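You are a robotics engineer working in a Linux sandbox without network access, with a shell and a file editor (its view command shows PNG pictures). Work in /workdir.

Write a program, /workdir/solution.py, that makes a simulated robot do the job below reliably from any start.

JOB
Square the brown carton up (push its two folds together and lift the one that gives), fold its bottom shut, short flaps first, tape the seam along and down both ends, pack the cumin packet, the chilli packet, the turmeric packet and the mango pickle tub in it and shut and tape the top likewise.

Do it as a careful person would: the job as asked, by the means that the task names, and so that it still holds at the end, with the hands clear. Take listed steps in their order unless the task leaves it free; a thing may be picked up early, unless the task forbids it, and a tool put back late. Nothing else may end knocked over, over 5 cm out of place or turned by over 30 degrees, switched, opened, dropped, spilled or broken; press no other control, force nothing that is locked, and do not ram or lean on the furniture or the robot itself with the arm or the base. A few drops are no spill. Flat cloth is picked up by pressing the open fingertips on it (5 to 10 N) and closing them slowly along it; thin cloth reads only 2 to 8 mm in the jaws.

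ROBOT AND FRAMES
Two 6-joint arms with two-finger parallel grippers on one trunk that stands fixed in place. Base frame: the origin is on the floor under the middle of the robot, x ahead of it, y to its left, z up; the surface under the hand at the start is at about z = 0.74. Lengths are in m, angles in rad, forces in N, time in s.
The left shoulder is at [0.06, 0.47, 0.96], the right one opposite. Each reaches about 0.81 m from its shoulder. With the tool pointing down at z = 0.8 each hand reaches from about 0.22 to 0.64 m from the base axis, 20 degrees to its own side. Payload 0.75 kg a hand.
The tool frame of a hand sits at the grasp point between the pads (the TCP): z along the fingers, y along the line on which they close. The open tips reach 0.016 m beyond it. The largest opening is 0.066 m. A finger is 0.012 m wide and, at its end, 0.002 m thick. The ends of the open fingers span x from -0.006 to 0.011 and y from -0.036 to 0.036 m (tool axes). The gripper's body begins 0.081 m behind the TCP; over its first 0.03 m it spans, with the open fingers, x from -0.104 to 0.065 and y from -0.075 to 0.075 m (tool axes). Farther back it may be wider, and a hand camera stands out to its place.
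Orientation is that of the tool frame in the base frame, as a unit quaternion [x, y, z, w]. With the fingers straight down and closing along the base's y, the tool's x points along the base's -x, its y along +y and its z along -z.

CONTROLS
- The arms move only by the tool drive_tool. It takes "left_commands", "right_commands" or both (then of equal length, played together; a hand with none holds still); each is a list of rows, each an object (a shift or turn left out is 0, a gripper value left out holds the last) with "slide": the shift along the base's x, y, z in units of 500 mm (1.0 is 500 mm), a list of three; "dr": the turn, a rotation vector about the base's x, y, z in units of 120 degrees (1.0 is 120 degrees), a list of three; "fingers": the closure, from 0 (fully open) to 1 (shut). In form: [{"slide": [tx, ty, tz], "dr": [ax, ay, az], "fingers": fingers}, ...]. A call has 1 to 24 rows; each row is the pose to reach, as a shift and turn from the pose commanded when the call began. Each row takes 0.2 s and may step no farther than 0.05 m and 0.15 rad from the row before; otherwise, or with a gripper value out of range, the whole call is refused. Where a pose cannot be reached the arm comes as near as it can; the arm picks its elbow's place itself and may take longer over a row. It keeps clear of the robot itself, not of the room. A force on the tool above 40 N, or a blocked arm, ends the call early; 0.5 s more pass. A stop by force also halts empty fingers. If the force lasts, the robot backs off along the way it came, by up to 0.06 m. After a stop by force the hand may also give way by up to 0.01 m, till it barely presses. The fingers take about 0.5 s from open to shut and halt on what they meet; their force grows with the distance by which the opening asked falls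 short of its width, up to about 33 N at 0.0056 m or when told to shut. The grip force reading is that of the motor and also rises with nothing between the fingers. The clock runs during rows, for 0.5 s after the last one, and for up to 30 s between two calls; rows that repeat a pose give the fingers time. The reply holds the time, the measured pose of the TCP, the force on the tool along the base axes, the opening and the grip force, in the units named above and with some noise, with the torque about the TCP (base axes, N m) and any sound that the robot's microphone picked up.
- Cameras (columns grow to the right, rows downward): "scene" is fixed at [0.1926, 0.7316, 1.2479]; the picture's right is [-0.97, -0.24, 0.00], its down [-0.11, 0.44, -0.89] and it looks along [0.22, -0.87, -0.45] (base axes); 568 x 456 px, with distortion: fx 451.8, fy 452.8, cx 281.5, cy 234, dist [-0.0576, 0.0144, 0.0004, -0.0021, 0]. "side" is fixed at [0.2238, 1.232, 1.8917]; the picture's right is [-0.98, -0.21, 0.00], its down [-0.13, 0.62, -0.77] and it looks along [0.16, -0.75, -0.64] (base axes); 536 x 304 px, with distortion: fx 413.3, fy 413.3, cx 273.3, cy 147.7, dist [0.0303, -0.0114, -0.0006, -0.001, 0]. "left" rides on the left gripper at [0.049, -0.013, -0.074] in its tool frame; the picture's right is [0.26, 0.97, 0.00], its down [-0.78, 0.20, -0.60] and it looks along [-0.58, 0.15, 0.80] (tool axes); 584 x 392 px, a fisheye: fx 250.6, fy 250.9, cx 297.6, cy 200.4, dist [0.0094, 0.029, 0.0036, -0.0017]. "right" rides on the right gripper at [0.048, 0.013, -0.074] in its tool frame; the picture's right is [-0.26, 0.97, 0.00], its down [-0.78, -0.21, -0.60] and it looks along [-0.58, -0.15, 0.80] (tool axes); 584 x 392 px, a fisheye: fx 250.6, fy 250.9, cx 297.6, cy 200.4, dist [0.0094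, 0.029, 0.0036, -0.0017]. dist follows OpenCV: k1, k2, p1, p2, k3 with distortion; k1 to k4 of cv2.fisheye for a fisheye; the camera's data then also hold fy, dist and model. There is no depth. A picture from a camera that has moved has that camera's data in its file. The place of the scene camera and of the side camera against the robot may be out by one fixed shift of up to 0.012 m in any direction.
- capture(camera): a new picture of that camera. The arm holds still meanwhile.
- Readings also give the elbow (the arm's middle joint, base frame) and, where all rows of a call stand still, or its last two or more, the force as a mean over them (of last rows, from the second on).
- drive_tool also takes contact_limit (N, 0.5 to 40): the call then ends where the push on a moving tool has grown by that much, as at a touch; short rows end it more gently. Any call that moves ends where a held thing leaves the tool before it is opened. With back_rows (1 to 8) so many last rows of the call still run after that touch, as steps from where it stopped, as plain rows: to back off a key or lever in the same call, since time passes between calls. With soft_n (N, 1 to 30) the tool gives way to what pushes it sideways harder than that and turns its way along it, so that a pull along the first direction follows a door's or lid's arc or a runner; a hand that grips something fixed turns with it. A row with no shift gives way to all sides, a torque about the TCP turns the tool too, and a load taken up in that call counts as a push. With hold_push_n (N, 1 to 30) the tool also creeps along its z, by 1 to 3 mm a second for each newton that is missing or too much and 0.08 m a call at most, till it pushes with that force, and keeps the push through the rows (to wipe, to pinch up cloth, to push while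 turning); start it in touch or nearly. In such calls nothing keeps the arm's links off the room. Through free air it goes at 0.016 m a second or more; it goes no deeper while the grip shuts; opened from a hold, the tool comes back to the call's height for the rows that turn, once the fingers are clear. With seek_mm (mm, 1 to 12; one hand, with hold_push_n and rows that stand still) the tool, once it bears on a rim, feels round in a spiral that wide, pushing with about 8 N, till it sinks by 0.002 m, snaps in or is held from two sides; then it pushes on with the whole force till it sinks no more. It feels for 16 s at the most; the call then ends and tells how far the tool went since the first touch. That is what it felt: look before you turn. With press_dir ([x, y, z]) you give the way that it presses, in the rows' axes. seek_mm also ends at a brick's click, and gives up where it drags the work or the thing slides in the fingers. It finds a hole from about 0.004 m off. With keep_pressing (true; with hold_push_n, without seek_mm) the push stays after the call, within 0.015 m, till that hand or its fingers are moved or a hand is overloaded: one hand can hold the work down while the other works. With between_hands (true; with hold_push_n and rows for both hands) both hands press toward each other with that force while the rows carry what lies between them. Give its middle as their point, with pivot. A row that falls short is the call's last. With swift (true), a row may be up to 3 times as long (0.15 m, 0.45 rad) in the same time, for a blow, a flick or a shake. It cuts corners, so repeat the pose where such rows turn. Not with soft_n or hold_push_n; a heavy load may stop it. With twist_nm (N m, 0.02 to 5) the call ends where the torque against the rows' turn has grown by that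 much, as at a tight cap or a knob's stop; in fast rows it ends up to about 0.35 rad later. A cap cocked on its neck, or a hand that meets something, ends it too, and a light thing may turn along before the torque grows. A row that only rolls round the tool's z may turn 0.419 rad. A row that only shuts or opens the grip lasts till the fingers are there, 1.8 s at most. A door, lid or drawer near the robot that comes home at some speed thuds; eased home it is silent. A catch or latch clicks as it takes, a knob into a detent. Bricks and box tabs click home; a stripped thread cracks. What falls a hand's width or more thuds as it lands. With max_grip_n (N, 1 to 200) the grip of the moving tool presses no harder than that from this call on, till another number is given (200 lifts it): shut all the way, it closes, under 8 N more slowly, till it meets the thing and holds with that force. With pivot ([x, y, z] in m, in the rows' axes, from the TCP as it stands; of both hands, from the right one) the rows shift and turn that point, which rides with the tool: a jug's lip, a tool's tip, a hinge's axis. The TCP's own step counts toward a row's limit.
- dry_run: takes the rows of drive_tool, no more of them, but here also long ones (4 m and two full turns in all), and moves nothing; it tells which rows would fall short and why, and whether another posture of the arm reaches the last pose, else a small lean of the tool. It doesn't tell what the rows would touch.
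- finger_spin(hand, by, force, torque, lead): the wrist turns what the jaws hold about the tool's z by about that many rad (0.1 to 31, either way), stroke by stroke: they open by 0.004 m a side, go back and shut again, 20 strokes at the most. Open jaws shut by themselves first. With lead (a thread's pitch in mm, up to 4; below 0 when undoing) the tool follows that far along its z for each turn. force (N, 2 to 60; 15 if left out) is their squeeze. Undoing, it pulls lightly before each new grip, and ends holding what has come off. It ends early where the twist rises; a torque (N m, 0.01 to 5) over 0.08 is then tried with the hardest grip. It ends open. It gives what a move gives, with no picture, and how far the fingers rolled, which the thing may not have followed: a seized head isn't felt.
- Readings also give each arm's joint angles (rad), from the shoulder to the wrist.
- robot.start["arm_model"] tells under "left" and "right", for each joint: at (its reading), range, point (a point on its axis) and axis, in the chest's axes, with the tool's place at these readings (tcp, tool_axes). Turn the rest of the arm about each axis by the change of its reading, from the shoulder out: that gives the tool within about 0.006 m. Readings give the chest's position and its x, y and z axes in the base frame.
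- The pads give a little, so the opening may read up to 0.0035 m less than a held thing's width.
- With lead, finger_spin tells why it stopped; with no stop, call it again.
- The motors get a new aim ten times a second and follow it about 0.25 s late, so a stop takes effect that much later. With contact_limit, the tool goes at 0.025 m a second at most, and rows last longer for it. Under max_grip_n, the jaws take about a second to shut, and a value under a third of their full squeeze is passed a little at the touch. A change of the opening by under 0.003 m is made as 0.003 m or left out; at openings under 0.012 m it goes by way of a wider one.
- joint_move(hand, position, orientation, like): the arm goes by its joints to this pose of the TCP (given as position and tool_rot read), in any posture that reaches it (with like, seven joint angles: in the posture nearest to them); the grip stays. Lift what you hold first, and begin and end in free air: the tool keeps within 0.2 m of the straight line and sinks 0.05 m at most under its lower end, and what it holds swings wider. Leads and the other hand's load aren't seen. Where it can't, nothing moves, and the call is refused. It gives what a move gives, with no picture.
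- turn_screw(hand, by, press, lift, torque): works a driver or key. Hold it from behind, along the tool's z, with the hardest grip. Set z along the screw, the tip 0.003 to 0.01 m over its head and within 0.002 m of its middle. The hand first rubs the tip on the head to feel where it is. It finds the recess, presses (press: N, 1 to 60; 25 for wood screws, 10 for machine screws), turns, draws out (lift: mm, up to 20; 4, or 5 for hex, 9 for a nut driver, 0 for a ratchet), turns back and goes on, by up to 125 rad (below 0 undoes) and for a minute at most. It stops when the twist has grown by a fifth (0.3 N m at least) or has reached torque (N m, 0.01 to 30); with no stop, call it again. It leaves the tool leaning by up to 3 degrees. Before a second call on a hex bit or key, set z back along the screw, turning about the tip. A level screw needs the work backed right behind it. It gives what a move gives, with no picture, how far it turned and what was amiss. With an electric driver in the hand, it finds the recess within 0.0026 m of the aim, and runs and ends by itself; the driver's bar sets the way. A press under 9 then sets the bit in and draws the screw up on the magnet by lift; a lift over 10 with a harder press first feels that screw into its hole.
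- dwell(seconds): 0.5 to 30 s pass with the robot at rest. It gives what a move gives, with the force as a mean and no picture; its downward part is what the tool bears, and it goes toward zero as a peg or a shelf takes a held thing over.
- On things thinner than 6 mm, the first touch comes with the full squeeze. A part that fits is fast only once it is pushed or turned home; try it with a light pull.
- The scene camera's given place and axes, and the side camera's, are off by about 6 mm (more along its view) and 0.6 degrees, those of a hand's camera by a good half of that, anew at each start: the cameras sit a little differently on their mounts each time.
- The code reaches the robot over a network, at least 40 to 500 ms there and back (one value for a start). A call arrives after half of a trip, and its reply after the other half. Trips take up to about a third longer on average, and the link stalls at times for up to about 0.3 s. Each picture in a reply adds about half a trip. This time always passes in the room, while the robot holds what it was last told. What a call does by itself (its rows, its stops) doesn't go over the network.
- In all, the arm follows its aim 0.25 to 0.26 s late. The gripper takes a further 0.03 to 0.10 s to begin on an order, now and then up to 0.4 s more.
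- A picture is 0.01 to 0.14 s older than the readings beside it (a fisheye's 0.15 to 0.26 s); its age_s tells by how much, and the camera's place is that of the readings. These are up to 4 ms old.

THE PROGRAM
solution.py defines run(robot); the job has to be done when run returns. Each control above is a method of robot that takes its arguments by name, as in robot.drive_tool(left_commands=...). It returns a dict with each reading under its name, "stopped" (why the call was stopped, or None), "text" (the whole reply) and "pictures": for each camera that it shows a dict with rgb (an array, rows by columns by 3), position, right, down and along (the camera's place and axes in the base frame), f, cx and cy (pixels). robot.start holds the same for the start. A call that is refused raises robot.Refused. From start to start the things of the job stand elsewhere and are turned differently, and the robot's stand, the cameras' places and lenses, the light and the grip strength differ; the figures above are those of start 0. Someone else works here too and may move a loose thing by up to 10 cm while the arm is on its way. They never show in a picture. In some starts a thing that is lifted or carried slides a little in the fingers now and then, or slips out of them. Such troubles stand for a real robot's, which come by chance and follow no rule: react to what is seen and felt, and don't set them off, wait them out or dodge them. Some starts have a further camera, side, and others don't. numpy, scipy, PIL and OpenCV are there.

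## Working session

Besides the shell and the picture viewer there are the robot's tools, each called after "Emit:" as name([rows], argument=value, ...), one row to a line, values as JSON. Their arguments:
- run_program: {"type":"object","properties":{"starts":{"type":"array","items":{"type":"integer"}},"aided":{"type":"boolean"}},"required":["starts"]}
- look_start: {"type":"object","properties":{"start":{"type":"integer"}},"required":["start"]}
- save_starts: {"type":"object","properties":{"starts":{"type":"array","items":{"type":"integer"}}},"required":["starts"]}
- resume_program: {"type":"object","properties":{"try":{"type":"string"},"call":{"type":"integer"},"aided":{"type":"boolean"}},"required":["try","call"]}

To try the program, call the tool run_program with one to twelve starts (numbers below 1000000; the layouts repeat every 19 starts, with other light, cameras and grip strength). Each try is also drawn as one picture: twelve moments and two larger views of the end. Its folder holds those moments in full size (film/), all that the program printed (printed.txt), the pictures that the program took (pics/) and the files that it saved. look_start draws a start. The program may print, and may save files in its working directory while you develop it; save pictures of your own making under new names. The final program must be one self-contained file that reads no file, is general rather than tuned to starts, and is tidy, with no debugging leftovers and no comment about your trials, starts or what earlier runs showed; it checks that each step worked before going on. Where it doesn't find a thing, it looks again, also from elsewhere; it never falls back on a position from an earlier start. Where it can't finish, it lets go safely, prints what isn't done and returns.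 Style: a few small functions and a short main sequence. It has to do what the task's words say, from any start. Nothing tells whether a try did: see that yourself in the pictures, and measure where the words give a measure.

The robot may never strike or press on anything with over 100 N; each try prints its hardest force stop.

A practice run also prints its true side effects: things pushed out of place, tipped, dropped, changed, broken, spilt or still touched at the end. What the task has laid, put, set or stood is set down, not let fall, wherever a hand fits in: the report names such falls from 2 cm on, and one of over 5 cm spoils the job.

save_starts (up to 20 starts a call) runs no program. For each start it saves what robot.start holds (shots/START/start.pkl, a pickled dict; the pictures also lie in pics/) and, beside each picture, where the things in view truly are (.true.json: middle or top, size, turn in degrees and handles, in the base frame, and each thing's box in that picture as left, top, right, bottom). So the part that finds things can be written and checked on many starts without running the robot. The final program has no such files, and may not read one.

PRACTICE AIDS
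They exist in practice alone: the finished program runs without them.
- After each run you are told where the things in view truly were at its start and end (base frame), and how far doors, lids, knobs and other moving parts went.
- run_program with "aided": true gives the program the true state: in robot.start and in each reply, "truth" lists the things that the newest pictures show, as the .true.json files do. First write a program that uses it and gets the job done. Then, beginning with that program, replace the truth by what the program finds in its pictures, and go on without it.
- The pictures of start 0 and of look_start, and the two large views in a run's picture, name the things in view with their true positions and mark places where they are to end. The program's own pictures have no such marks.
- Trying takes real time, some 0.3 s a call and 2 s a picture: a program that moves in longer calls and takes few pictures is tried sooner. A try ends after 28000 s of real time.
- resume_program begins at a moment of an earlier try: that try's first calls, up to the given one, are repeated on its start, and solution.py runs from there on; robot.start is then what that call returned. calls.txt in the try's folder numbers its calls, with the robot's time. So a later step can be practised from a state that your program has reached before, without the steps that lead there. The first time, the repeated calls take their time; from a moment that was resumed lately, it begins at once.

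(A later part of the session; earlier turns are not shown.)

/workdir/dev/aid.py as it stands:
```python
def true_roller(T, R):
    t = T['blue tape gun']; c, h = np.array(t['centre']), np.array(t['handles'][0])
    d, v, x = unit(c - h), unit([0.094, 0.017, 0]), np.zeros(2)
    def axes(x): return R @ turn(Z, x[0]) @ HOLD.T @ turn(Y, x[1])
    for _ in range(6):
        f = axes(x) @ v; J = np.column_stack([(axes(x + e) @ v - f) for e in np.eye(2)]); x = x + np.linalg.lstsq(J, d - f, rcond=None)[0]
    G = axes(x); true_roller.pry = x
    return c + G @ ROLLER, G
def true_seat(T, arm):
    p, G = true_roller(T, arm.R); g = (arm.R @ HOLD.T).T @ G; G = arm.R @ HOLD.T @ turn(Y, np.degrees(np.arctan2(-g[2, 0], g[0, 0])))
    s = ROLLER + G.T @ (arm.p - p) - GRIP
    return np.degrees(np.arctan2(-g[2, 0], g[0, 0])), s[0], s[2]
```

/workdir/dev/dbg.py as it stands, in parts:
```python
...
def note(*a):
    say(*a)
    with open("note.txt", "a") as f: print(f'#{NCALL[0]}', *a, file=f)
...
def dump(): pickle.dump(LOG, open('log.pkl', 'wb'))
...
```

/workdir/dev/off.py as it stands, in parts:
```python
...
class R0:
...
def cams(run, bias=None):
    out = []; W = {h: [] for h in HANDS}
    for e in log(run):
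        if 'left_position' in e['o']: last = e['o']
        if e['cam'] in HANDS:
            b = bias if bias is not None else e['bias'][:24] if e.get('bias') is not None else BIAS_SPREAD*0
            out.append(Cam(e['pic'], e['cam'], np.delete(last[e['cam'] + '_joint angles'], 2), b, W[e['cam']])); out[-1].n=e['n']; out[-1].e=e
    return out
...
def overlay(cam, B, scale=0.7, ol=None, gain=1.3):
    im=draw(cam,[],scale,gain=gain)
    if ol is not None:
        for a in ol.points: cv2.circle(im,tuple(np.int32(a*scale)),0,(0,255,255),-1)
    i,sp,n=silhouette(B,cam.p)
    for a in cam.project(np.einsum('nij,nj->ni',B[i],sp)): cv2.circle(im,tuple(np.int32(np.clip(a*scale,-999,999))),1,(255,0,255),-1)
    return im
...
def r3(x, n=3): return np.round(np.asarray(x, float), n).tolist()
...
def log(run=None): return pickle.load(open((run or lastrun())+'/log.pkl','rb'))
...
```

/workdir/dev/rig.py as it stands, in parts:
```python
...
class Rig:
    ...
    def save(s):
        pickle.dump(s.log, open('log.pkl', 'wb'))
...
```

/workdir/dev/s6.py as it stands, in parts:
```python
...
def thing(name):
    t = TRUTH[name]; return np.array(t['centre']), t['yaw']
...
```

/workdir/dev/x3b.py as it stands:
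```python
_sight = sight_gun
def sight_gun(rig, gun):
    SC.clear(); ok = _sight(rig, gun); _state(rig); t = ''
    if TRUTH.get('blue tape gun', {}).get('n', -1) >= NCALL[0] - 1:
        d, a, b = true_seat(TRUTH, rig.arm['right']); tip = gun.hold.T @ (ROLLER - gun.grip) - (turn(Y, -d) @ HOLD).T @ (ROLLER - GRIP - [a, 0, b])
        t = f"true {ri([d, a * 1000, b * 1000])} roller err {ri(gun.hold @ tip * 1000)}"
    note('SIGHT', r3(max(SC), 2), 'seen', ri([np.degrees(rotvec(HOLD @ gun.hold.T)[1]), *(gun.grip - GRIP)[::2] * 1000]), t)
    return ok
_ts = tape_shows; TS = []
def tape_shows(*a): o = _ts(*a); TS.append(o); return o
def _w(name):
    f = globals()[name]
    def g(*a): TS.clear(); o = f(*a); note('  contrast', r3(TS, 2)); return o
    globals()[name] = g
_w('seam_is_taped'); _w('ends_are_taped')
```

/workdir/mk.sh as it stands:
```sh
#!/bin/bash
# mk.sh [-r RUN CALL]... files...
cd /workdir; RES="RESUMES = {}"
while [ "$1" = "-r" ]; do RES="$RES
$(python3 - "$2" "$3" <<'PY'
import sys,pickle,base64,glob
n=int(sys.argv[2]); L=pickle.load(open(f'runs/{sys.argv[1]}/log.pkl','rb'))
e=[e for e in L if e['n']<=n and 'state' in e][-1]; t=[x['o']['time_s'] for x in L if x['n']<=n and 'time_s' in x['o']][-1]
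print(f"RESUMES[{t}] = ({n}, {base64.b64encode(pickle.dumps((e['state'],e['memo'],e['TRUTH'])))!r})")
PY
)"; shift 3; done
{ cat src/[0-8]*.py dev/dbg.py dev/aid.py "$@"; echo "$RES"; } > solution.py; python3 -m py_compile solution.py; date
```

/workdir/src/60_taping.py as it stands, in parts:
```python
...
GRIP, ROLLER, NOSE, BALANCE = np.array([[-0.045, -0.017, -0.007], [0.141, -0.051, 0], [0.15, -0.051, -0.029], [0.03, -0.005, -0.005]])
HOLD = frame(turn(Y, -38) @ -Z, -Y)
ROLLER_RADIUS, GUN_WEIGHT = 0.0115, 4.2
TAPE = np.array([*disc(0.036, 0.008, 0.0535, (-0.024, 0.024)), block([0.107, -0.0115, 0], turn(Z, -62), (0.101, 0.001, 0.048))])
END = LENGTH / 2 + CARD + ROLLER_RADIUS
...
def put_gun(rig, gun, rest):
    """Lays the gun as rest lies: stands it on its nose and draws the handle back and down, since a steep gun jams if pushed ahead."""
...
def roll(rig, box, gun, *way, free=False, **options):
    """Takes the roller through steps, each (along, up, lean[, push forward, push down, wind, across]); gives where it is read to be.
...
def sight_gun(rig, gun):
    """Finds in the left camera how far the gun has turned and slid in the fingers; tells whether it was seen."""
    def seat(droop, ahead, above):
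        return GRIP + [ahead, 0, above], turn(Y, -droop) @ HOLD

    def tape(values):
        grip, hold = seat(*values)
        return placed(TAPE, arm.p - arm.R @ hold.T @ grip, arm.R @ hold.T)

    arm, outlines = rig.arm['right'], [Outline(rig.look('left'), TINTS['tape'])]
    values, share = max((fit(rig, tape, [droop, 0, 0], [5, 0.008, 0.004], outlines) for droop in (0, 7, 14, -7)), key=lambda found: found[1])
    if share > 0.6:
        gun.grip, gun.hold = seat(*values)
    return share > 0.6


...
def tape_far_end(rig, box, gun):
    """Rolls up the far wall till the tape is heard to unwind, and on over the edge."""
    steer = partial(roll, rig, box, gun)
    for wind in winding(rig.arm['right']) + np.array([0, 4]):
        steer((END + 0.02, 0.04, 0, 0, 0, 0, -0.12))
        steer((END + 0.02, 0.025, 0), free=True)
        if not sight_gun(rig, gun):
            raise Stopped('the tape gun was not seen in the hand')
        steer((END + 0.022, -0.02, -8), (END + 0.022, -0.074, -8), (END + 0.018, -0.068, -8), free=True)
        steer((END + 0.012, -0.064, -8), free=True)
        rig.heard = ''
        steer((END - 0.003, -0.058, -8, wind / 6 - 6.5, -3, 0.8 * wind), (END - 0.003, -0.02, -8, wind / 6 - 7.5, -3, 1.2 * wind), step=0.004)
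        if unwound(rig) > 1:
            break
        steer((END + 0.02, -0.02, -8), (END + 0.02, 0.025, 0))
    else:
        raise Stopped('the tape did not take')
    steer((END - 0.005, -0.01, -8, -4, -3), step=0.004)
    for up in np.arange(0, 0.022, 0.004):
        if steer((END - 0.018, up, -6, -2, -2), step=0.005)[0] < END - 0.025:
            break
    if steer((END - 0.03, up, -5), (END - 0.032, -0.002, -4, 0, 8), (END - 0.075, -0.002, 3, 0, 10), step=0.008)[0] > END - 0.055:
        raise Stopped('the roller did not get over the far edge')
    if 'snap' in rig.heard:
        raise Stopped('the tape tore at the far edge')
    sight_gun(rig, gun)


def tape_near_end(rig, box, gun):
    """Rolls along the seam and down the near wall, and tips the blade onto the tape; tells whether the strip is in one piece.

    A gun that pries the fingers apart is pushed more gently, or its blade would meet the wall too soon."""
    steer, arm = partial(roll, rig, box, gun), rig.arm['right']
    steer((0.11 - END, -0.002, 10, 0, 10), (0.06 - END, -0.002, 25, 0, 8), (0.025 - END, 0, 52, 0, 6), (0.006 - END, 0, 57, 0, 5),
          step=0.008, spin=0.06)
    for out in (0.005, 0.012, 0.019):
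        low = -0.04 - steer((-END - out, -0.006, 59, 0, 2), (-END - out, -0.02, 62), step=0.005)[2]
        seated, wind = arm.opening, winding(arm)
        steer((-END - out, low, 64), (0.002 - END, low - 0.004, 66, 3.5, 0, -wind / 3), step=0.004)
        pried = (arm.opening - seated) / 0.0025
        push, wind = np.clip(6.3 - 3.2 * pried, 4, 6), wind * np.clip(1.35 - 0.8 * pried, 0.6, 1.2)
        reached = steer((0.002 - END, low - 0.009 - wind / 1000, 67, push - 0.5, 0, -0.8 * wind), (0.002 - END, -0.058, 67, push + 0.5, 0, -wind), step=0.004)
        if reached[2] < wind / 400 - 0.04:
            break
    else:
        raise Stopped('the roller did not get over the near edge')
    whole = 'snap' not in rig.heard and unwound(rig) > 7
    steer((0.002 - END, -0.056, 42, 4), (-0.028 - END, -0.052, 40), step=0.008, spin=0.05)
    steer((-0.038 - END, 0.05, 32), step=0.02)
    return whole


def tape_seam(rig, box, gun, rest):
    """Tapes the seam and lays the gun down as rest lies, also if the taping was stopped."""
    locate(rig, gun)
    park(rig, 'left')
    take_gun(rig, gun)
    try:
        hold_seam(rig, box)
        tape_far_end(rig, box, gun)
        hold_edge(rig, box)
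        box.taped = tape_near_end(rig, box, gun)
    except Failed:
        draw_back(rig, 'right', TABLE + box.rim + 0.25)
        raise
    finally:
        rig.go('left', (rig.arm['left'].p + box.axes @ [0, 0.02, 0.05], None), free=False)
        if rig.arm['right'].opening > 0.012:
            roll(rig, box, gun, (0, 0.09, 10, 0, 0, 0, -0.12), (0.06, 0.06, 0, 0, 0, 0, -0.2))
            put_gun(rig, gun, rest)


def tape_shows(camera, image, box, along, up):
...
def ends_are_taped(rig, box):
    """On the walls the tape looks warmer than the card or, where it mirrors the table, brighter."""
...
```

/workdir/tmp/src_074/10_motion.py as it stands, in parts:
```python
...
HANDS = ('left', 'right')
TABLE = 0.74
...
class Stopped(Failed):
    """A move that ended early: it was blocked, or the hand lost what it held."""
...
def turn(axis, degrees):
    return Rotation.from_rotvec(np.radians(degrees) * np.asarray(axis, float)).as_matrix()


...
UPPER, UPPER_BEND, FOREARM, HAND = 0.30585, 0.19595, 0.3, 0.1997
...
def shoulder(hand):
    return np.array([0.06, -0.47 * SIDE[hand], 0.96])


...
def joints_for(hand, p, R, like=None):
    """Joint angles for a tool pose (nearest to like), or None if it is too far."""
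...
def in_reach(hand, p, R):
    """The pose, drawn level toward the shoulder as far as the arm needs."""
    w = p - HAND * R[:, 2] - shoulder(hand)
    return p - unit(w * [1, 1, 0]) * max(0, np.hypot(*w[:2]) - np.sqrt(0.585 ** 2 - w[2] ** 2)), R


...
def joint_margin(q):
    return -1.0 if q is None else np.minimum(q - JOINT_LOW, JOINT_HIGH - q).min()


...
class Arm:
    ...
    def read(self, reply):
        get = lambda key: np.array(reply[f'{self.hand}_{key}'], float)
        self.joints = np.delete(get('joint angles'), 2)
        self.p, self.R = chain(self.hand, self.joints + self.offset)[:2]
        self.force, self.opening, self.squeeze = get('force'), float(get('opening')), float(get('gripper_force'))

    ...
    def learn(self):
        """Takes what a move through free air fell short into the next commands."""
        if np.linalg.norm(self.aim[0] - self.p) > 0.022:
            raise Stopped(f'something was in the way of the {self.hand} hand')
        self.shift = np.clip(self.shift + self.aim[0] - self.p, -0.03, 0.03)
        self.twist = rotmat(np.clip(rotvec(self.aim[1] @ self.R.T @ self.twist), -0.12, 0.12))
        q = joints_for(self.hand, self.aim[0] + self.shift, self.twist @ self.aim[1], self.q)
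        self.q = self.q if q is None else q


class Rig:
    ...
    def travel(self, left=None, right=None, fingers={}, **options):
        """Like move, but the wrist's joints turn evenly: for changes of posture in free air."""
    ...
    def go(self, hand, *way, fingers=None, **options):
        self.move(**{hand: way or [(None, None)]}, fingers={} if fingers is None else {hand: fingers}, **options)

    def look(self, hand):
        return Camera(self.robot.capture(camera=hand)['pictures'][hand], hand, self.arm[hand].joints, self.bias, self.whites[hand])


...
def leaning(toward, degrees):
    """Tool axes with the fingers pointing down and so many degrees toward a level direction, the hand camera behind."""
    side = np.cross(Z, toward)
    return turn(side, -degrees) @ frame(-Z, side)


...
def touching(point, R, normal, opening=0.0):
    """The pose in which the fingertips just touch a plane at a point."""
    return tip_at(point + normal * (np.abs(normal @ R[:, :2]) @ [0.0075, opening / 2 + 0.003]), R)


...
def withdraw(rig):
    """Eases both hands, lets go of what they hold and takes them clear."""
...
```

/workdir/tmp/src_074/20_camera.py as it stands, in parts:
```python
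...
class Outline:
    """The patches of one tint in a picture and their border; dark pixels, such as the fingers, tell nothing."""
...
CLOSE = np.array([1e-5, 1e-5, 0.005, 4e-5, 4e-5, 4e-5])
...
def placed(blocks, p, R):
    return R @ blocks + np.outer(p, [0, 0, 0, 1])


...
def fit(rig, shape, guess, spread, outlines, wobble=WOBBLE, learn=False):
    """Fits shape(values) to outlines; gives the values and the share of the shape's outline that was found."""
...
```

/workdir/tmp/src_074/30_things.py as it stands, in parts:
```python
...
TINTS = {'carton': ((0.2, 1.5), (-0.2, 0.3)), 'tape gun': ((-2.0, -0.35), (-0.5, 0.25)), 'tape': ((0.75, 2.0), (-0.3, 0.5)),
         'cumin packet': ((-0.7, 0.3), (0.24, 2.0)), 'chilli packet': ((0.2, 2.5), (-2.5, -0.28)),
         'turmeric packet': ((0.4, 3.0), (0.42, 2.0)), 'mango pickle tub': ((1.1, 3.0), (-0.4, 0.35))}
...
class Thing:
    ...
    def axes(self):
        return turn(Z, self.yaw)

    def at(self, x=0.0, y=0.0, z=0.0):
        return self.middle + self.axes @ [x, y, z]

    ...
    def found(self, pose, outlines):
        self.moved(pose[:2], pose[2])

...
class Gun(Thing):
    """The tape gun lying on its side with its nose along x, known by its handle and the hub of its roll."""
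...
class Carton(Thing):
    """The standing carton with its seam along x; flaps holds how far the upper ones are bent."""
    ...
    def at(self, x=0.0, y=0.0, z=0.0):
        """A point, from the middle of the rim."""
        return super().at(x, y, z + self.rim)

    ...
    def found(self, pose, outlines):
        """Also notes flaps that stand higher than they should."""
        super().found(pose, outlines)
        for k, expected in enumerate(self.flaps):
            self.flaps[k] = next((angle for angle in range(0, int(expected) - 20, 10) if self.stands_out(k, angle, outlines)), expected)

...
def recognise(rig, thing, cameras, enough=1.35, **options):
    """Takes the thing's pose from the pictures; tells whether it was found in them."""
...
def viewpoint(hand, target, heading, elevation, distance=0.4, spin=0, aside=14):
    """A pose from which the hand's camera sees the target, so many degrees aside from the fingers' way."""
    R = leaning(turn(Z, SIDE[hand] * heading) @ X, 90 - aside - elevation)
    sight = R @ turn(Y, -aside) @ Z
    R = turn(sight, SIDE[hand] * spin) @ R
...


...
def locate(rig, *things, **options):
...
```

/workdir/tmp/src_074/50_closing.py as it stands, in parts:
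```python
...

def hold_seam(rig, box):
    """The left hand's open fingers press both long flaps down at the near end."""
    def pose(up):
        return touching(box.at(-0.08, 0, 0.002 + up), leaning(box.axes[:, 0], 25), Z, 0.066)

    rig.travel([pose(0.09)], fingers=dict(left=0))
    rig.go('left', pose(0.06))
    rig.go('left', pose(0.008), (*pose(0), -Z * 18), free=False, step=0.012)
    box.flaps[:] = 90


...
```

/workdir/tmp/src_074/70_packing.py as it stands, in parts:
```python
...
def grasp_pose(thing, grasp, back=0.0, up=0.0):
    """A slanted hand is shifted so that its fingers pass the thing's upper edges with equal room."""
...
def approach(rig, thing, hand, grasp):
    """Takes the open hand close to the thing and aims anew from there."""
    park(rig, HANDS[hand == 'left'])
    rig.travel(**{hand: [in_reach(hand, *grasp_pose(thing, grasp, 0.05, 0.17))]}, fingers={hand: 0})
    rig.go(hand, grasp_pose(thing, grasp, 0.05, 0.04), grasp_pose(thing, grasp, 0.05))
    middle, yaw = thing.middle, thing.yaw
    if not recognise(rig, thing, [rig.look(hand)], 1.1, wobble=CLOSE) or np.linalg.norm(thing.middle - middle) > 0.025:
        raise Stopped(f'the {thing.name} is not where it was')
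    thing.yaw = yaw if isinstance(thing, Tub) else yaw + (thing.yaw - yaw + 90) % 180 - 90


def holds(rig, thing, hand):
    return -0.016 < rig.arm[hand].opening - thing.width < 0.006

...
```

View /workdir/tmp/a.png

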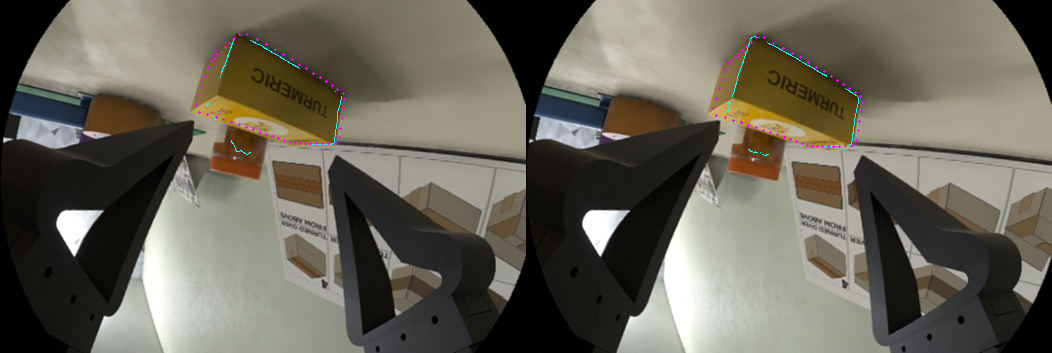

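```bash
cd /workdir; python3 - <<'E'
exec(open('/workdir/dev/off.py').read())
import collections
S=[];
for run in sorted(glob.glob('/workdir/runs/074*')):
    prev={h:np.zeros(3) for h in HANDS}; big=[]
    for e in log(run):
        if 'state' not in e: continue
        for h in HANDS:
            s=e['state'][h]['shift']; d=np.linalg.norm(s-prev[h]); prev[h]=s; S.append((np.linalg.norm(s),d))
            if d>0.014 and np.linalg.norm(s)>0 or np.linalg.norm(s)>0.02: big.append((e['n'],h[0],round(d*1000),round(np.linalg.norm(s)*1000)))
    print(run[-3:], len(big), big[:7])
S=np.array(S); print(np.percentile(S,[50,90,99,99.9],axis=0)*1000)
E
```

```text
247 1 [(380, 'l', 16, 16)]
248 0 []
249 0 []
250 14 [(455, 'r', 20, 19), (456, 'r', 19, 38), (457, 'r', 0, 38), (458, 'r', 0, 38), (459, 'r', 0, 38), (460, 'r', 0, 38), (461, 'r', 0, 38)]
251 0 []
252 0 []
253 0 []
254 0 []
255 0 []
256 0 []
257 0 []
258 0 []
[[ 2.4661  0.    ]
 [ 5.5082  3.3589]
 [10.0795  6.5509]
 [37.5744 11.9522]]
```

```bash
cd /workdir; cat > dev/sw.py <<'E'
exec(open('/workdir/dev/off.py').read()); exec(open('/workdir/dev/aid.py').read())
import time
def seat(droop, ahead, above): return GRIP + [ahead, 0, above], turn(Y, -droop) @ HOLD
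for run, n in (('073_start241', 264), ('066_start241', 306), ('066_start245', 522), ('074_start248', 151), ('074_start248', 159), ('074_start250', 454)):
    c = [c for c in cams('/workdir/runs/' + run) if c.n == n][0]; a = c.e['state']['right']; rig = R0(); rig.bias = c.e['bias']; rig.certainty = pickle.loads(c.e['memo'])['bias'][1]
    class A: p = a['p']; R = a['R']
    def tape(v):
        g, h = seat(*v); return placed(TAPE, A.p - A.R @ h.T @ g, A.R @ h.T)
    ol = [Outline(c, TINTS['tape'])]; t = time.time()
    res = sorted(((fit(rig, tape, g, [5, 0.008, 0.005], ol), g) for g in product((0, 10, -10), (0, -0.025, -0.05), (0, 0.02))), key=lambda f: -f[0][1])
    print(run, n, 'true', r3(np.array(true_seat(c.e['TRUTH'], A)) * [1, 1000, 1000], 0), [(r3(v * [1, 1000, 1000], 0), round(s, 2)) for (v, s), g in res[:3]], round(time.time() - t, 1))
E
python3 dev/sw.py
```

```text
073_start241 264 true [-6.0, 3.0, 21.0] [([-5.0, 7.0, 21.0], np.float64(0.98)), ([-5.0, 7.0, 20.0], np.float64(0.96)), ([-5.0, 7.0, 19.0], np.float64(0.88))] 1.4
066_start241 306 true [-11.0, -10.0, 16.0] [([-9.0, -7.0, 7.0], np.float64(0.88)), ([-11.0, -7.0, 15.0], np.float64(0.86)), ([-11.0, -7.0, 16.0], np.float64(0.86))] 1.4
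066_start245 522 true [-7.0, 4.0, 30.0] [([-7.0, 2.0, 25.0], np.float64(0.98)), ([-7.0, 2.0, 26.0], np.float64(0.98)), ([-5.0, 2.0, 22.0], np.float64(0.91))] 1.4
074_start248 151 true [-0.0, -5.0, 4.0] [([-1.0, -21.0, -4.0], np.float64(0.83)), ([-1.0, -21.0, -3.0], np.float64(0.83)), ([-0.0, -3.0, -4.0], np.float64(0.77))] 1.4
074_start248 159 true [5.0, -10.0, 2.0] [([3.0, -10.0, 9.0], np.float64(0.91)), ([1.0, -9.0, 16.0], np.float64(0.87)), ([-0.0, -9.0, 18.0], np.float64(0.84))] 1.4
074_start250 454 true [2.0, 5.0, 2.0] [([1.0, 3.0, -3.0], np.float64(0.96)), ([0.0, 3.0, -1.0], np.float64(0.96)), ([1.0, 3.0, -2.0], np.float64(0.94))] 1.4
```

```bash
cd /workdir; python3 - <<'E'
import re
def sub(path, old, new):
    s=open(path).read(); assert s.count(old)==1, (path, old, s.count(old)); open(path,'w').write(s.replace(old,new))
sub('src/10_motion.py', '''        if np.linalg.norm(self.aim[0] - self.p) > 0.022:
            raise Stopped(f'something was in the way of the {self.hand} hand')
        self.shift = np.clip(self.shift + self.aim[0] - self.p, -0.03, 0.03)
''', '''        self.shift = self.shift + self.aim[0] - self.p
        if np.linalg.norm(self.shift) > 0.023:
            self.shift, self.twist = np.zeros(3), np.eye(3)
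            raise Stopped(f'something was in the way of the {self.hand} hand')
''')
sub('src/60_taping.py', '''tells whether it was seen."""''', '''tells whether it is seen to sit well."""''')
sub('src/60_taping.py', '''    values, share = max((fit(rig, tape, [droop, 0, 0], [5, 0.008, 0.004], outlines) for droop in (0, 7, 14, -7)), key=lambda found: found[1])
    if share > 0.6:
        gun.grip, gun.hold = seat(*values)
    return share > 0.6
''', '''    for guesses in (product((0, 7, 14, -7), [0], [0]), product((0, 10, -10), (0, -0.025, -0.05), (0, 0.02))):
        values, share = max((fit(rig, tape, guess, [5, 0.008, 0.004], outlines) for guess in guesses), key=lambda found: found[1])
        if share > 0.6:
            gun.grip, gun.hold = seat(*values)
            return abs(values[1]) < 0.022 and abs(values[2]) < 0.017
    return False
''')
sub('src/60_taping.py', "'the tape gun was not seen in the hand'", "'the tape gun does not sit well in the hand'")
sub('src/60_taping.py', '''(0.06, 0.06, 0, 0, 0, 0, -0.2))
''', '''(0.06, 0.06, 0, 0, 0, 0, -0.2))
            rig.travel([viewpoint('left', box.at(0.12, -0.2, 0.18), 40 - box.yaw, 20, 0.28, aside=42)], fingers=dict(left=0))
            sight_gun(rig, gun)
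''')
sub('src/70_packing.py', '''    rig.go(hand, grasp_pose(thing, grasp, 0.05, 0.04), grasp_pose(thing, grasp, 0.05))
    middle, yaw = thing.middle, thing.yaw
    if not recognise(rig, thing, [rig.look(hand)], 1.1, wobble=CLOSE) or np.linalg.norm(thing.middle - middle) > 0.025:
        raise Stopped(f'the {thing.name} is not where it was')
''', '''    rig.go(hand, grasp_pose(thing, grasp, 0.05, 0.04), grasp_pose(thing, grasp, 0.05))
    middle, yaw = thing.middle, thing.yaw
    seen = recognise(rig, thing, [rig.look(hand)], 1.1, wobble=CLOSE)
    if not seen:
        rig.go(hand, in_reach(hand, *grasp_pose(thing, grasp, 0.03, 0.1)))
        seen = recognise(rig, thing, [rig.look(hand)], 1.1)
    if not seen or np.linalg.norm(thing.middle - middle) > 0.025:
        raise Stopped(f'the {thing.name} is not where it was')
''')
E
cat dev/f4.py; cat dev/p4.py; ls dev | tr '\n' ' '; grep -n "#31[5-9] " runs/074_start247/say.txt | cut -c1-120; python3 - <<'E'
exec(open('/workdir/dev/off.py').read())
c=[c for c in cams('/workdir/runs/074_start247') if c.n in (319,)][0]
for name,(u,v) in dict(side=(270,75),side2=(300,110),end=(210,85),end2=(205,100),top=(280,130),tub=(245,140),tub2=(240,150),lid=(240,170)).items():
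    u,v=int(u/0.9),int(v/0.9); print(name,c.rgb[v,u],r3(np.median(c.tint[v-2:v+3,u-2:u+3].reshape(-1,2),0),2))
E
```

```text
def trial(job):
    steps(job, 0, 1); rig, box, gun = job.rig, job.box, job.gun
    for k in range(3):
        try: tape_seam(rig, box, gun, job.home); note('WHOLE', box.taped)
        except Stopped as why: note('STOP', why); withdraw(rig)
        dump(); locate(rig, box)
        if k == 0: ends_are_taped(rig, box)
def trial(job):
    if not job.box.upright: job.box = Carton(job.box.middle, job.box.yaw, True)
    steps(job, 4, 4)
aid.py base0.py cal.py cal2.py cal3.py cam.py contr.py dbg.py e1.py e10.py e11.py e12.py e13.py e14.py e15.py e16.py e17.py e18.py e19.py e2.py e20.py e21.py e22.py e23.py e24.py e25.py e26.py e27.py e28.py e29.py e3.py e4.py e5.py e6.py e7.py e8.py e9.py ends.py f1.py f2.py f3.py f4.py fake.py fit_sag.py full.py geo.py h.py h2.py inbox.py ip.py ip2.py kin.py kp.py lat.py mont.py off.py p4.py plans.py pv.py reach.py rig.py s1.py s2.py s3.py s4.py s5.py s6.py seat.py sight.py sw.py tints.py tp.py tp2.py tp3.py tp4.py x1.py x2.py x3.py x3b.py 279:#316 557s park R[300,-300,1040] e[0,1,2] 1d F[7,4,3] o66 C[383,0,792] -90 90   
280:#317 559s approach L[540,-13,974] e[-4,-3,-2] 0d F[2,-1,4] o66 C[383,0,792] -90 90   
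281:#318 561s approach L[540,-13,804] e[-2,-4,3] 0d F[-7,6,7] o66 C[383,0,792] -90 90   
side [67 52 16] [1.23, 0.8]
side2 [79 63 21] [1.06, 0.68]
end [124 103  57] [0.6, 0.28]
end2 [134 109  53] [0.7, 0.35]
top [171 168 149] [-0.01, -0.01]
tub [78 46  2] [2.5, 1.55]
tub2 [90 55 17] [1.35, 0.47]
lid [119  58  18] [1.55, 0.24]
```

```bash
cd /workdir; cat > dev/n1.py <<'E'
def trial(job):
    rig, box, gun = job.rig, job.box, job.gun
    steer, arm = partial(roll, rig, box, gun), rig.arm['right']
    steer((0.11 - END, -0.002, 10, 0, 10), (0.06 - END, -0.002, 25, 0, 8), (0.025 - END, 0, 52, 0, 6), (0.006 - END, 0, 57, 0, 5), step=0.008, spin=0.06)
    out = 0.005
    low = -0.04 - steer((-END - out, -0.006, 59, 0, 2), (-END - out, -0.02, 62), step=0.005)[2]
    steer((-END - out, low, 64), (0.002 - END, low - 0.004, 66, 2, 0, -4), step=0.004)
    for w, push in ((6, 2.5), (8, 3), (10, 3.5), (12, 4), (13, 4.5)):
        steer((0.002 - END, low - 0.004, 66.5, push, 0, -w), step=0.004)
    for up in (-0.038, -0.045, -0.052, -0.058):
        steer((0.002 - END, up, 67, 5, 0, -13), step=0.004)
    steer((0.002 - END, -0.056, 42, 4), (-0.028 - END, -0.052, 40), step=0.008, spin=0.05)
    steer((-0.038 - END, 0.05, 32), step=0.02)
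    rig.go('left', (rig.arm['left'].p + box.axes @ [0, 0.02, 0.05], None), free=False)
    roll(rig, box, gun, (0, 0.09, 10, 0, 0, 0, -0.12), (0.06, 0.06, 0, 0, 0, 0, -0.2))
    rig.travel([viewpoint('left', box.at(0.12, -0.2, 0.18), 40 - box.yaw, 20, 0.28, aside=42)], fingers=dict(left=0))
    sight_gun(rig, gun)
    put_gun(rig, gun, job.home)
    note(ends_are_taped(rig, box))
E
./mk.sh -r 074_start248 520 dev/x3b.py dev/n1.py
```

```text
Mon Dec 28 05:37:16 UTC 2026
```

Emit:
resume_program(try="074_start248", call=520, aided=true)

```text
start 248: the program ran to its end; ended at 982 s after 28 calls; force stops 0; side effects: none; picture: runs/075_start248/film.png
truly, at the start (base frame, m): brown carton middle [0.385, 0.07, 0.742], turned -90.0 degrees; cumin packet middle [0.585, 0.12, 0.758], turned -87.0 degrees; brown carton inside top [0.34, 0.07, 0.818], turned -90.0 degrees; chilli packet middle [0.585, 0.037, 0.758], turned -89.0 degrees; turmeric packet middle [0.585, -0.047, 0.758], turned -93.0 degrees; mango pickle tub middle [0.578, -0.144, 0.774], turned -76.0 degrees; brown carton back wall middle [0.385, -0.08, 0.751], turned to 178.0 degrees (shut 90.0, open 0.0); brown carton back bottom flap middle [0.296, -0.08, 0.751], turned to 0.0 degrees (shut 90.0, open 0.0); brown carton back top flap middle [0.474, -0.08, 0.751], turned to 0.0 degrees (shut 90.0, open 0.0); blue tape gun middle [0.419, -0.267, 0.769], turned 0.0 degrees; brown carton front bottom flap middle [0.296, 0.07, 0.742], turned to 0.0 degrees (shut 90.0, open 0.0); brown carton left bottom flap middle [0.3, 0.1, 0.748], turned to 0.0 degrees (shut 90.0, open 0.0); brown carton left wall middle [0.385, 0.1, 0.748], turned to 2.0 degrees (shut 90.0, open 0.0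); brown carton front top flap middle [0.474, 0.07, 0.742], turned to 0.0 degrees (shut 90.0, open 0.0); brown carton left top flap middle [0.47, 0.1, 0.748], turned to 0.0 degrees (shut 90.0, open 0.0)
truly, at the end (base frame, m): brown carton middle [0.363, -0.056, 0.792], turned 157.0 degrees; cumin packet middle [0.448, -0.04, 0.765], turned 155.0 degrees; brown carton inside top [0.393, 0.014, 0.748], turned 157.0 degrees; chilli packet middle [0.322, 0.015, 0.765], turned 167.0 degrees; turmeric packet middle [0.383, -0.016, 0.763], turned 156.0 degrees; mango pickle tub middle [0.408, 0.051, 0.777], turned -40.0 degrees; brown carton left top flap middle [0.454, -0.013, 0.839], turned to 90.0 degrees (shut 90.0, open 0.0); brown carton left wall middle [0.489, -0.026, 0.792], turned to 87.9 degrees (shut 90.0, open 0.0); brown carton right wall middle [0.293, 0.057, 0.792], turned to 87.9 degrees (shut 90.0, open 0.0); brown carton right top flap middle [0.328, 0.043, 0.839], turned to 90.0 degrees (shut 90.0, open 0.0); brown carton front top flap middle [0.378, -0.021, 0.843], turned to 90.3 degrees (shut 90.0, open 0.0); brown carton left bottom flap middle [0.454, -0.013, 0.745], turned to 89.7 degrees (shut 90.0, open 0.0); brown carton back top flap middle [0.404, 0.052, 0.843], turned to 90.3 degrees (shut 90.0, open 0.0); blue tape gun middle [0.422, -0.269, 0.769], turned 1.0 degrees; brown carton front bottom flap middle [0.378, -0.021, 0.742], turned to 90.0 degrees (shut 90.0, open 0.0); brown carton back wall middle [0.419, 0.087, 0.792], turned to 92.1 degrees (shut 90.0, open 0.0)
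truly, parts that move: brown carton back wall turns from 90 (shut) to 0 (open) degrees: 178 at the start, 45 to 178 on the way, 92.1 at the end; brown carton back bottom flap turns from 90 (shut) to 0 (open) degrees: 0 at the start, -1.2 to 90.3 on the way, 90 at the end; brown carton back top flap turns from 90 (shut) to 0 (open) degrees: 0 at the start, -2.7 to 90.3 on the way, 90.3 at the end; brown carton front bottom flap turns from 90 (shut) to 0 (open) degrees: 0 at the start, -1.2 to 90.3 on the way, 90 at the end; brown carton left bottom flap turns from 90 (shut) to 0 (open) degrees: 0 at the start, 0 to 132.2 on the way, 89.7 at the end; brown carton left wall turns from 90 (shut) to 0 (open) degrees: 2 at the start, 2 to 135 on the way, 87.9 at the end; brown carton front top flap turns from 90 (shut) to 0 (open) degrees: 0 at the start, -1.6 to 90.3 on the way, 90.3 at the end; brown carton left top flap turns from 90 (shut) to 0 (open) degrees: 0 at the start, 0 to 130.1 on the way, 90 at the end
```

```bash
cd /workdir; python3 dev/seat.py 075_start248 521-536; grep "SIGHT\|contrast\|EXC\|taped" runs/075_start248/note.txt; python3 - <<'E'
exec(open('/workdir/dev/off.py').read())
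c=cams('/workdir/runs/075_start248')[0]; ol=Outline(c,TINTS['tape']); a=c.e['state']['right']; g=pickle.loads(c.e['memo'])['job']['gun'][1]
Image.fromarray(overlay(c,placed(TAPE,a['p']-a['R']@g['hold'].T@g['grip'],a['R']@g['hold'].T),1.0,ol,1.0)).save('tmp/a.png')
E
```

```text
522 roller [-117,-1,-7] lean 57 axis [2,-57,1] pry,droop [-1,1] err [-1,-1,-4] F [7,-13,-2] o 21.9 shift [0,1,7]  rip
523 roller [-126,4,-18] lean 62 axis [2,-57,-1] pry,droop [-1,2] err [0,0,5] F [7,-11,-1] o 21.9 shift [0,1,7] 
524 roller [-122,4,-25] lean 66 axis [1,-57,0] pry,droop [3,1] err [-2,1,6] F [2,-9,-1] o 22.4 shift [0,1,7] 
525 roller [-121,5,-26] lean 66 axis [1,-57,-1] pry,droop [6,0] err [-2,1,7] F [3,-10,-1] o 23.0 shift [0,1,7] 
526 roller [-121,6,-28] lean 66 axis [1,-57,-1] pry,droop [8,1] err [-1,1,5] F [5,-13,-1] o 23.5 shift [0,1,7] 
527 roller [-122,4,-31] lean 65 axis [-1,-57,-1] pry,droop [11,0] err [-1,1,5] F [3,-13,-2] o 24.0 shift [0,1,7]  rip
528 roller [-123,3,-30] lean 65 axis [-1,-57,0] pry,droop [12,-1] err [-2,1,5] F [3,-14,-2] o 24.3 shift [0,1,7] 
529 roller [-122,0,-28] lean 66 axis [-2,-57,1] pry,droop [13,-2] err [-2,1,5] F [3,-13,-2] o 24.6 shift [0,1,7] 
530 roller [-122,-1,-37] lean 66 axis [-2,-57,0] pry,droop [13,-2] err [-1,2,8] F [1,-10,0] o 24.8 shift [0,1,7]  rip
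531 roller [-123,-1,-42] lean 66 axis [-4,-57,0] pry,droop [14,-3] err [-1,3,10] F [-5,1,1] o 24.8 shift [0,1,7] 
532 roller [-123,-1,-50] lean 66 axis [-4,-57,0] pry,droop [13,-3] err [-1,2,10] F [-6,2,1] o 24.8 shift [0,1,7] 
533 roller [-123,-3,-57] lean 66 axis [-5,-57,0] pry,droop [13,-4] err [-1,2,8] F [-5,0,1] o 24.8 shift [0,1,7]  rip
534 roller [-173,2,-60] lean 32 axis [-6,-57,-2] pry,droop [10,-1] err [0,0,7] F [5,-10,-4] o 23.8 shift [0,1,7]  snap, rip, snap
535 roller [-183,4,41] lean 25 axis [-5,-57,-1] pry,droop [9,-1] err [-1,0,2] F [-1,1,-11] o 23.5 shift [0,1,7] 
#539 SIGHT 0.17 seen [2,-6,0] true [9,-5,0] roller err [2,0,22]
#548 ends_are_taped True
#548   contrast [0.61, 0.59, 0.29, 0.29]
```

View /workdir/tmp/a.png

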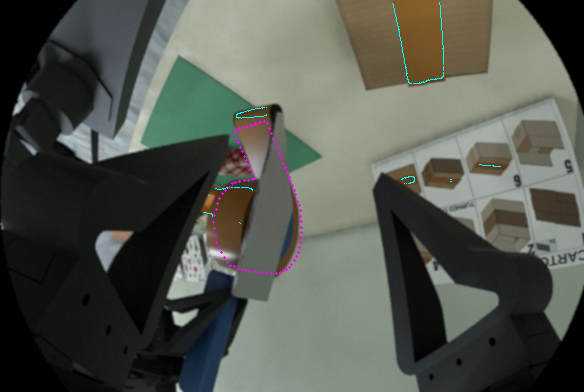

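```bash
cd /workdir; cat > dev/sub.py <<'E'
def sub(path, old, new):
    s=open(path).read(); assert s.count(old)==1, (path, old, s.count(old)); open(path,'w').write(s.replace(old,new))
E
python3 - <<'E'
exec(open('dev/sub.py').read())
sub('src/50_closing.py', '''def hold_seam(rig, box):
    """The left hand's open fingers press both long flaps down at the near end."""
    def pose(up):
        return touching(box.at(-0.08, 0, 0.002 + up), leaning(box.axes[:, 0], 25), Z, 0.066)

    rig.travel([pose(0.09)], fingers=dict(left=0))
    rig.go('left', pose(0.06))
    rig.go('left', pose(0.008), (*pose(0), -Z * 18), free=False, step=0.012)
''', '''def over_seam(box, up):
    """The left hand over the near end of the seam, its camera looking along it."""
    return touching(box.at(-0.08, 0, 0.002 + up), leaning(box.axes[:, 0], 25), Z, 0.066)


def hold_seam(rig, box):
    """The left hand's open fingers press both long flaps down at the near end."""
    rig.travel([over_seam(box, 0.09)], fingers=dict(left=0))
    rig.go('left', over_seam(box, 0.06))
    rig.go('left', over_seam(box, 0.008), (*over_seam(box, 0), -Z * 18), free=False, step=0.012)
''')
sub('src/60_taping.py', '''            roll(rig, box, gun, (0, 0.09, 10, 0, 0, 0, -0.12), (0.06, 0.06, 0, 0, 0, 0, -0.2))
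            rig.travel([viewpoint('left', box.at(0.12, -0.2, 0.18), 40 - box.yaw, 20, 0.28, aside=42)], fingers=dict(left=0))
            sight_gun(rig, gun)
            put_gun(rig, gun, rest)
''', '''            roll(rig, box, gun, (0, 0.09, 10, 0, 0, 0, -0.12), (END, 0.09, 0, 0, 0, 0, -0.1), (END + 0.01, 0.085, 0))
            rig.travel([over_seam(box, 0.07)], fingers=dict(left=0))
            sight_gun(rig, gun)
            roll(rig, box, gun, (0.08, 0.085, 0, 0, 0, 0, -0.2))
            put_gun(rig, gun, rest)
''')
sub('src/60_taping.py', '''66, 3.5, 0, -wind / 3), step=0.004)
        pried = (arm.opening - seated) / 0.0025
''', '''66, 3.5 - wind / 5, 0, -wind / 3), step=0.004)
        pried = (arm.opening - seated) / 0.0025 + wind / 50
''')
sub('src/60_taping.py', '''        reached = steer((0.002 - END, low - 0.009 - wind / 1000, 67, push - 0.5, 0, -0.8 * wind), (0.002 - END, -0.058, 67, push + 0.5, 0, -wind), step=0.004)
        if reached[2] < wind / 400 - 0.04:
''', '''        steer((0.002 - END, low - 0.009 + wind / 3000, 67, push - 1, 0, -0.9 * wind), step=0.004, spin=0.04)
        if steer((0.002 - END, -0.058, 67, push + 0.5, 0, -wind), step=0.004)[2] < wind / 400 - 0.04:
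''')
E
cat > dev/n2.py <<'E'
def trial(job):
    rig, box, gun = job.rig, job.box, job.gun
    note('WHOLE', tape_near_end(rig, box, gun))
    rig.go('left', (rig.arm['left'].p + box.axes @ [0, 0.02, 0.05], None), free=False)
    roll(rig, box, gun, (0, 0.09, 10, 0, 0, 0, -0.12), (END, 0.09, 0, 0, 0, 0, -0.1), (END + 0.01, 0.085, 0))
    rig.travel([over_seam(box, 0.07)], fingers=dict(left=0))
    sight_gun(rig, gun)
    roll(rig, box, gun, (0.08, 0.085, 0, 0, 0, 0, -0.2))
    put_gun(rig, gun, job.home)
    for k in range(2):
        locate(rig, box)
        try: tape_seam(rig, box, gun, job.home); note('WHOLE', box.taped)
        except Stopped as why: note('STOP', why); withdraw(rig)
        dump()
E
./mk.sh -r 074_start248 520 dev/x3b.py dev/n2.py; python3 - <<'E'
exec(open('/workdir/dev/off.py').read())
for up,yaw,x,y in ((True,-25,0.385,0.0),(True,-25,0.40,0.06),(False,-20,0.32,-0.005),(False,-20,0.335,0.06)):
    box=Carton(np.array([x,y,TABLE]),yaw,up); gun=Gun()
    for st in ((END+0.02,0.025,0),(END+0.01,0.085,0),(END,0.09,-0.1)):
        G = box.axes @ np.column_stack([-Z, X, -Y]); p=box.at(z=0.003+ROLLER_RADIUS)+box.axes@[st[0],st[2],st[1]]+G@(GRIP-ROLLER); R=G@HOLD
        print(up,y,st,round(np.linalg.norm(p-HAND*R[:,2]-shoulder('right')),3), round(joint_margin(joints_for('right',p,R)),2),end=' | ')
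    print()
E
```

```text
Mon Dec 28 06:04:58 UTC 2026
True 0.0 (0.13999999999999999, 0.025, 0) 0.545 0.73 | True 0.0 (0.13, 0.085, 0) 0.568 0.68 | True 0.0 (0.12, 0.09, -0.1) 0.498 1.08 | 
True 0.06 (0.13999999999999999, 0.025, 0) 0.587 0.48 | True 0.06 (0.13, 0.085, 0) 0.609 -1.0 | True 0.06 (0.12, 0.09, -0.1) 0.533 0.92 | 
False -0.005 (0.13999999999999999, 0.025, 0) 0.549 0.85 | False -0.005 (0.13, 0.085, 0) 0.58 0.57 | False -0.005 (0.12, 0.09, -0.1) 0.519 1.06 | 
False 0.06 (0.13999999999999999, 0.025, 0) 0.592 0.4 | False 0.06 (0.13, 0.085, 0) 0.621 -1.0 | False 0.06 (0.12, 0.09, -0.1) 0.554 0.81 | 
```

```bash
cd /workdir; sed -i 's/(END, 0.09, 0, 0, 0, 0, -0.1), (END + 0.01, 0.085, 0))/(END, 0.08, 0, 0, 0, 0, -0.1), (END, 0.07, 0, 0, 0, 0, -0.03))/; s/(0.08, 0.085, 0, 0, 0, 0, -0.2)/(0.08, 0.07, 0, 0, 0, 0, -0.2)/' src/60_taping.py dev/n2.py; ./mk.sh -r 074_start248 520 dev/x3b.py dev/n2.py
```

```text
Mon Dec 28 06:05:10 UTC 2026
```

Emit:
resume_program(try="074_start248", call=520, aided=true)

```text
start 248: the program ran to its end; ended at 1190 s after 119 calls; force stops 0; side effects: none; picture: runs/076_start248/film.png
truly, at the start (base frame, m): brown carton middle [0.385, 0.07, 0.742], turned -90.0 degrees; cumin packet middle [0.585, 0.12, 0.758], turned -87.0 degrees; brown carton inside top [0.34, 0.07, 0.818], turned -90.0 degrees; chilli packet middle [0.585, 0.037, 0.758], turned -89.0 degrees; turmeric packet middle [0.585, -0.047, 0.758], turned -93.0 degrees; mango pickle tub middle [0.578, -0.144, 0.774], turned -76.0 degrees; brown carton back wall middle [0.385, -0.08, 0.751], turned to 178.0 degrees (shut 90.0, open 0.0); brown carton back bottom flap middle [0.296, -0.08, 0.751], turned to 0.0 degrees (shut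 90.0, open 0.0); brown carton back top flap middle [0.474, -0.08, 0.751], turned to 0.0 degrees (shut 90.0, open 0.0); blue tape gun middle [0.419, -0.267, 0.769], turned 0.0 degrees; brown carton front bottom flap middle [0.296, 0.07, 0.742], turned to 0.0 degrees (shut 90.0, open 0.0); brown carton left bottom flap middle [0.3, 0.1, 0.748], turned to 0.0 degrees (shut 90.0, open 0.0); brown carton left wall middle [0.385, 0.1, 0.748], turned to 2.0 degrees (shut 90.0, open 0.0); brown carton front top flap middle [0.474, 0.07, 0.742], turned to 0.0 degrees (shut 90.0, open 0.0); brown carton left top flap middle [0.47, 0.1, 0.748], turned to 0.0 degrees (shut 90.0, open 0.0)
truly, at the end (base frame, m): brown carton middle [0.365, -0.053, 0.792], turned 159.0 degrees; brown carton right top flap middle [0.327, 0.045, 0.839], turned to 90.0 degrees (shut 90.0, open 0.0); brown carton back top flap middle [0.402, 0.056, 0.843], turned to 90.3 degrees (shut 90.0, open 0.0); brown carton front top flap middle [0.379, -0.018, 0.843], turned to 90.3 degrees (shut 90.0, open 0.0); brown carton right wall middle [0.291, 0.058, 0.792], turned to 88.0 degrees (shut 90.0, open 0.0); brown carton left top flap middle [0.454, -0.007, 0.839], turned to 90.0 degrees (shut 90.0, open 0.0); brown carton back wall middle [0.416, 0.092, 0.792], turned to 92.0 degrees (shut 90.0, open 0.0); blue tape gun middle [0.429, -0.265, 0.769], turned 2.0 degrees; brown carton left wall middle [0.49, -0.02, 0.792], turned to 88.0 degrees (shut 90.0, open 0.0); duster middle [0.483, -0.534, 0.76], its own corners [[0.441, -0.571, 0.744], [0.398, -0.513, 0.756], [0.572, -0.51, 0.744], [0.546, -0.57, 0.745]], 24% lying open
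truly, parts that move: brown carton back wall turns from 90 (shut) to 0 (open) degrees: 178 at the start, 92 to 178 on the way, 92 at the end; brown carton back bottom flap turns from 90 (shut) to 0 (open) degrees: 0 at the start, 0 to 0 on the way, 0 at the end; brown carton back top flap turns from 90 (shut) to 0 (open) degrees: 0 at the start, 0 to 90.3 on the way, 90.3 at the end; brown carton front bottom flap turns from 90 (shut) to 0 (open) degrees: 0 at the start, 0 to 90.1 on the way, 90 at the end; brown carton left bottom flap turns from 90 (shut) to 0 (open) degrees: 0 at the start, 0 to 0 on the way, 0 at the end; brown carton left wall turns from 90 (shut) to 0 (open) degrees: 2 at the start, 2 to 88 on the way, 88 at the end; brown carton front top flap turns from 90 (shut) to 0 (open) degrees: 0 at the start, 0 to 90.3 on the way, 90.3 at the end; brown carton left top flap turns from 90 (shut) to 0 (open) degrees: 0 at the start, 0 to 90 on the way, 90 at the end
```

```bash
cd /workdir; python3 dev/tp4.py 076; grep "SIGHT\|contrast\|EXC\|WHOLE\|STOP" runs/076_start248/note.txt
```

```text
248 G21 #522T [-1]rrrr (-24,4)l66p2 (-29,1)l66p12r (-51,-2)l67p12rr SrS
248 G21 #563T (-10,1)l-6p16rrr [4]rr rrrrr (-22,5)l67p1 (-22,8)l68p10r (-57,0)l67p12r SrS
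248 G21 #613T (-6,1)l-7p15rr [0]rr rrrr (-20,5)l68p1 (-20,8)l68p10r (-52,5)l68p12r rSrS
#528 WHOLE False
#532 SIGHT 0.88 seen [8,-3,-9] true [9,-6,-1] roller err [-3,0,9]
#560 SIGHT 0.96 seen [5,-1,-1] true [4,-2,4] roller err [-1,0,2]
#567 SIGHT 0.91 seen [5,-7,2] true [5,-7,1] roller err [-1,0,-1]
#582 SIGHT 0.83 seen [10,-10,1] true [10,-10,0] roller err [0,0,-1]
#589 WHOLE True
#610 SIGHT 0.97 seen [3,-3,-2] true [2,-3,4] roller err [0,0,2]
#617 SIGHT 0.95 seen [2,-7,2] true [2,-8,1] roller err [-1,0,-1]
#632 SIGHT 0.87 seen [10,-4,-5] true [10,-11,0] roller err [-8,0,3]
#639 WHOLE True
```

```bash
cd /workdir; cat src/[0-8]*.py > tmp/final.py; cat > dev/lint.py <<'E'
import ast, re, sys, collections
s=open('/workdir/tmp/final.py').read(); t=ast.parse(s)
words=collections.Counter(re.findall(r'[A-Za-z_]\w*', s))
for n in ast.walk(t):
    if isinstance(n,(ast.FunctionDef,ast.ClassDef)) and words[n.name]<2 and n.name!='run': print('unused',n.name)
    if isinstance(n,ast.Name) and isinstance(n.ctx,ast.Store) and words[n.id]<2 and n.id!='_': print('unused',n.id)
    if isinstance(n,ast.alias) and words[n.asname or n.name]<2: print('unused import',n.name)
    if isinstance(n,ast.FunctionDef):
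        used={m.id for m in ast.walk(n) if isinstance(m,ast.Name) and isinstance(m.ctx,ast.Load)}
        for a in n.args.args:
            if a.arg not in used and a.arg!='self': print('unused arg',n.name,a.arg)
        for m in ast.walk(n):
            if isinstance(m,ast.Name) and isinstance(m.ctx,ast.Store) and m.id not in used and m.id!='_': print('unused local',n.name,m.id)
        if n.end_lineno-n.lineno>24: print('long',n.name,n.end_lineno-n.lineno+1)
L=s.split('\n'); print(len(L),'lines;',[(w,sum(len(l)>w for l in L)) for w in (120,130,135,140)])
if len(sys.argv)>1:
    for k,l in enumerate(L):
        if len(l)>int(sys.argv[1]): print(k+1,len(l),l.strip()[:60])
E
python3 dev/lint.py 130
```

```text
long fit 26
long tape_far_end 26
unused arg found outlines
1582 lines; [(120, 58), (130, 20), (135, 11), (140, 3)]
310 131 return Camera(self.robot.capture(camera=hand)['pictures'][ha
358 132 rig.travel(**{hand: [([0.30, -SIDE[hand] * 0.30, 1.04], lean
645 137 blocks.append(block(hinge + way * FLAP / 2, np.column_stack(
729 136 self.flaps[k] = next((angle for angle in range(0, int(expect
840 138 return flat.middle + (goal - flat.middle) * share + turn(Z, 
900 131 rig.move([top(corner, up, 8) for corner in (100, 104)], [lif
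904 139 rig.go('left', top(125, up, 4), top(112, up, 3), top(100, up
912 136 return *tip_at(middle - inward * (half + gap), turn(Z, yaw /
946 140 R = turn(box.axes[:, 0], -12) @ turn(np.cross(Z, inward), -n
1014 144 rig.move([left(angle, 0, 6) for angle in range(0, 91, 15)], 
1049 134 GRIP, ROLLER, NOSE, BALANCE = np.array([[-0.045, -0.017, -0.
1074 133 rig.go('right', *[(*tipped(gun, *step), Z * 3) for step in (
1080 134 """Lays the gun as rest lies: stands it on its nose and draw
1085 133 rig.go('right', *[tipped(gun, *step) for step in ((60, 0.116
1093 133 """Takes the roller through steps, each (along, up, lean[, p
1099 150 return origin + box.axes @ [along, across - drift, up] + G @
1145 142 steer((END - 0.003, -0.058, -8, wind / 6 - 6.5, -3, 0.8 * wi
1324 133 firsts = [plan_grasp(thing, others, list(product([0], range(
1373 136 rig.go(hand, over(along, across, height + 0.001), over(along
1525 138 ensure(rig, 'turn the carton over', lambda: turn_over(rig, b
```

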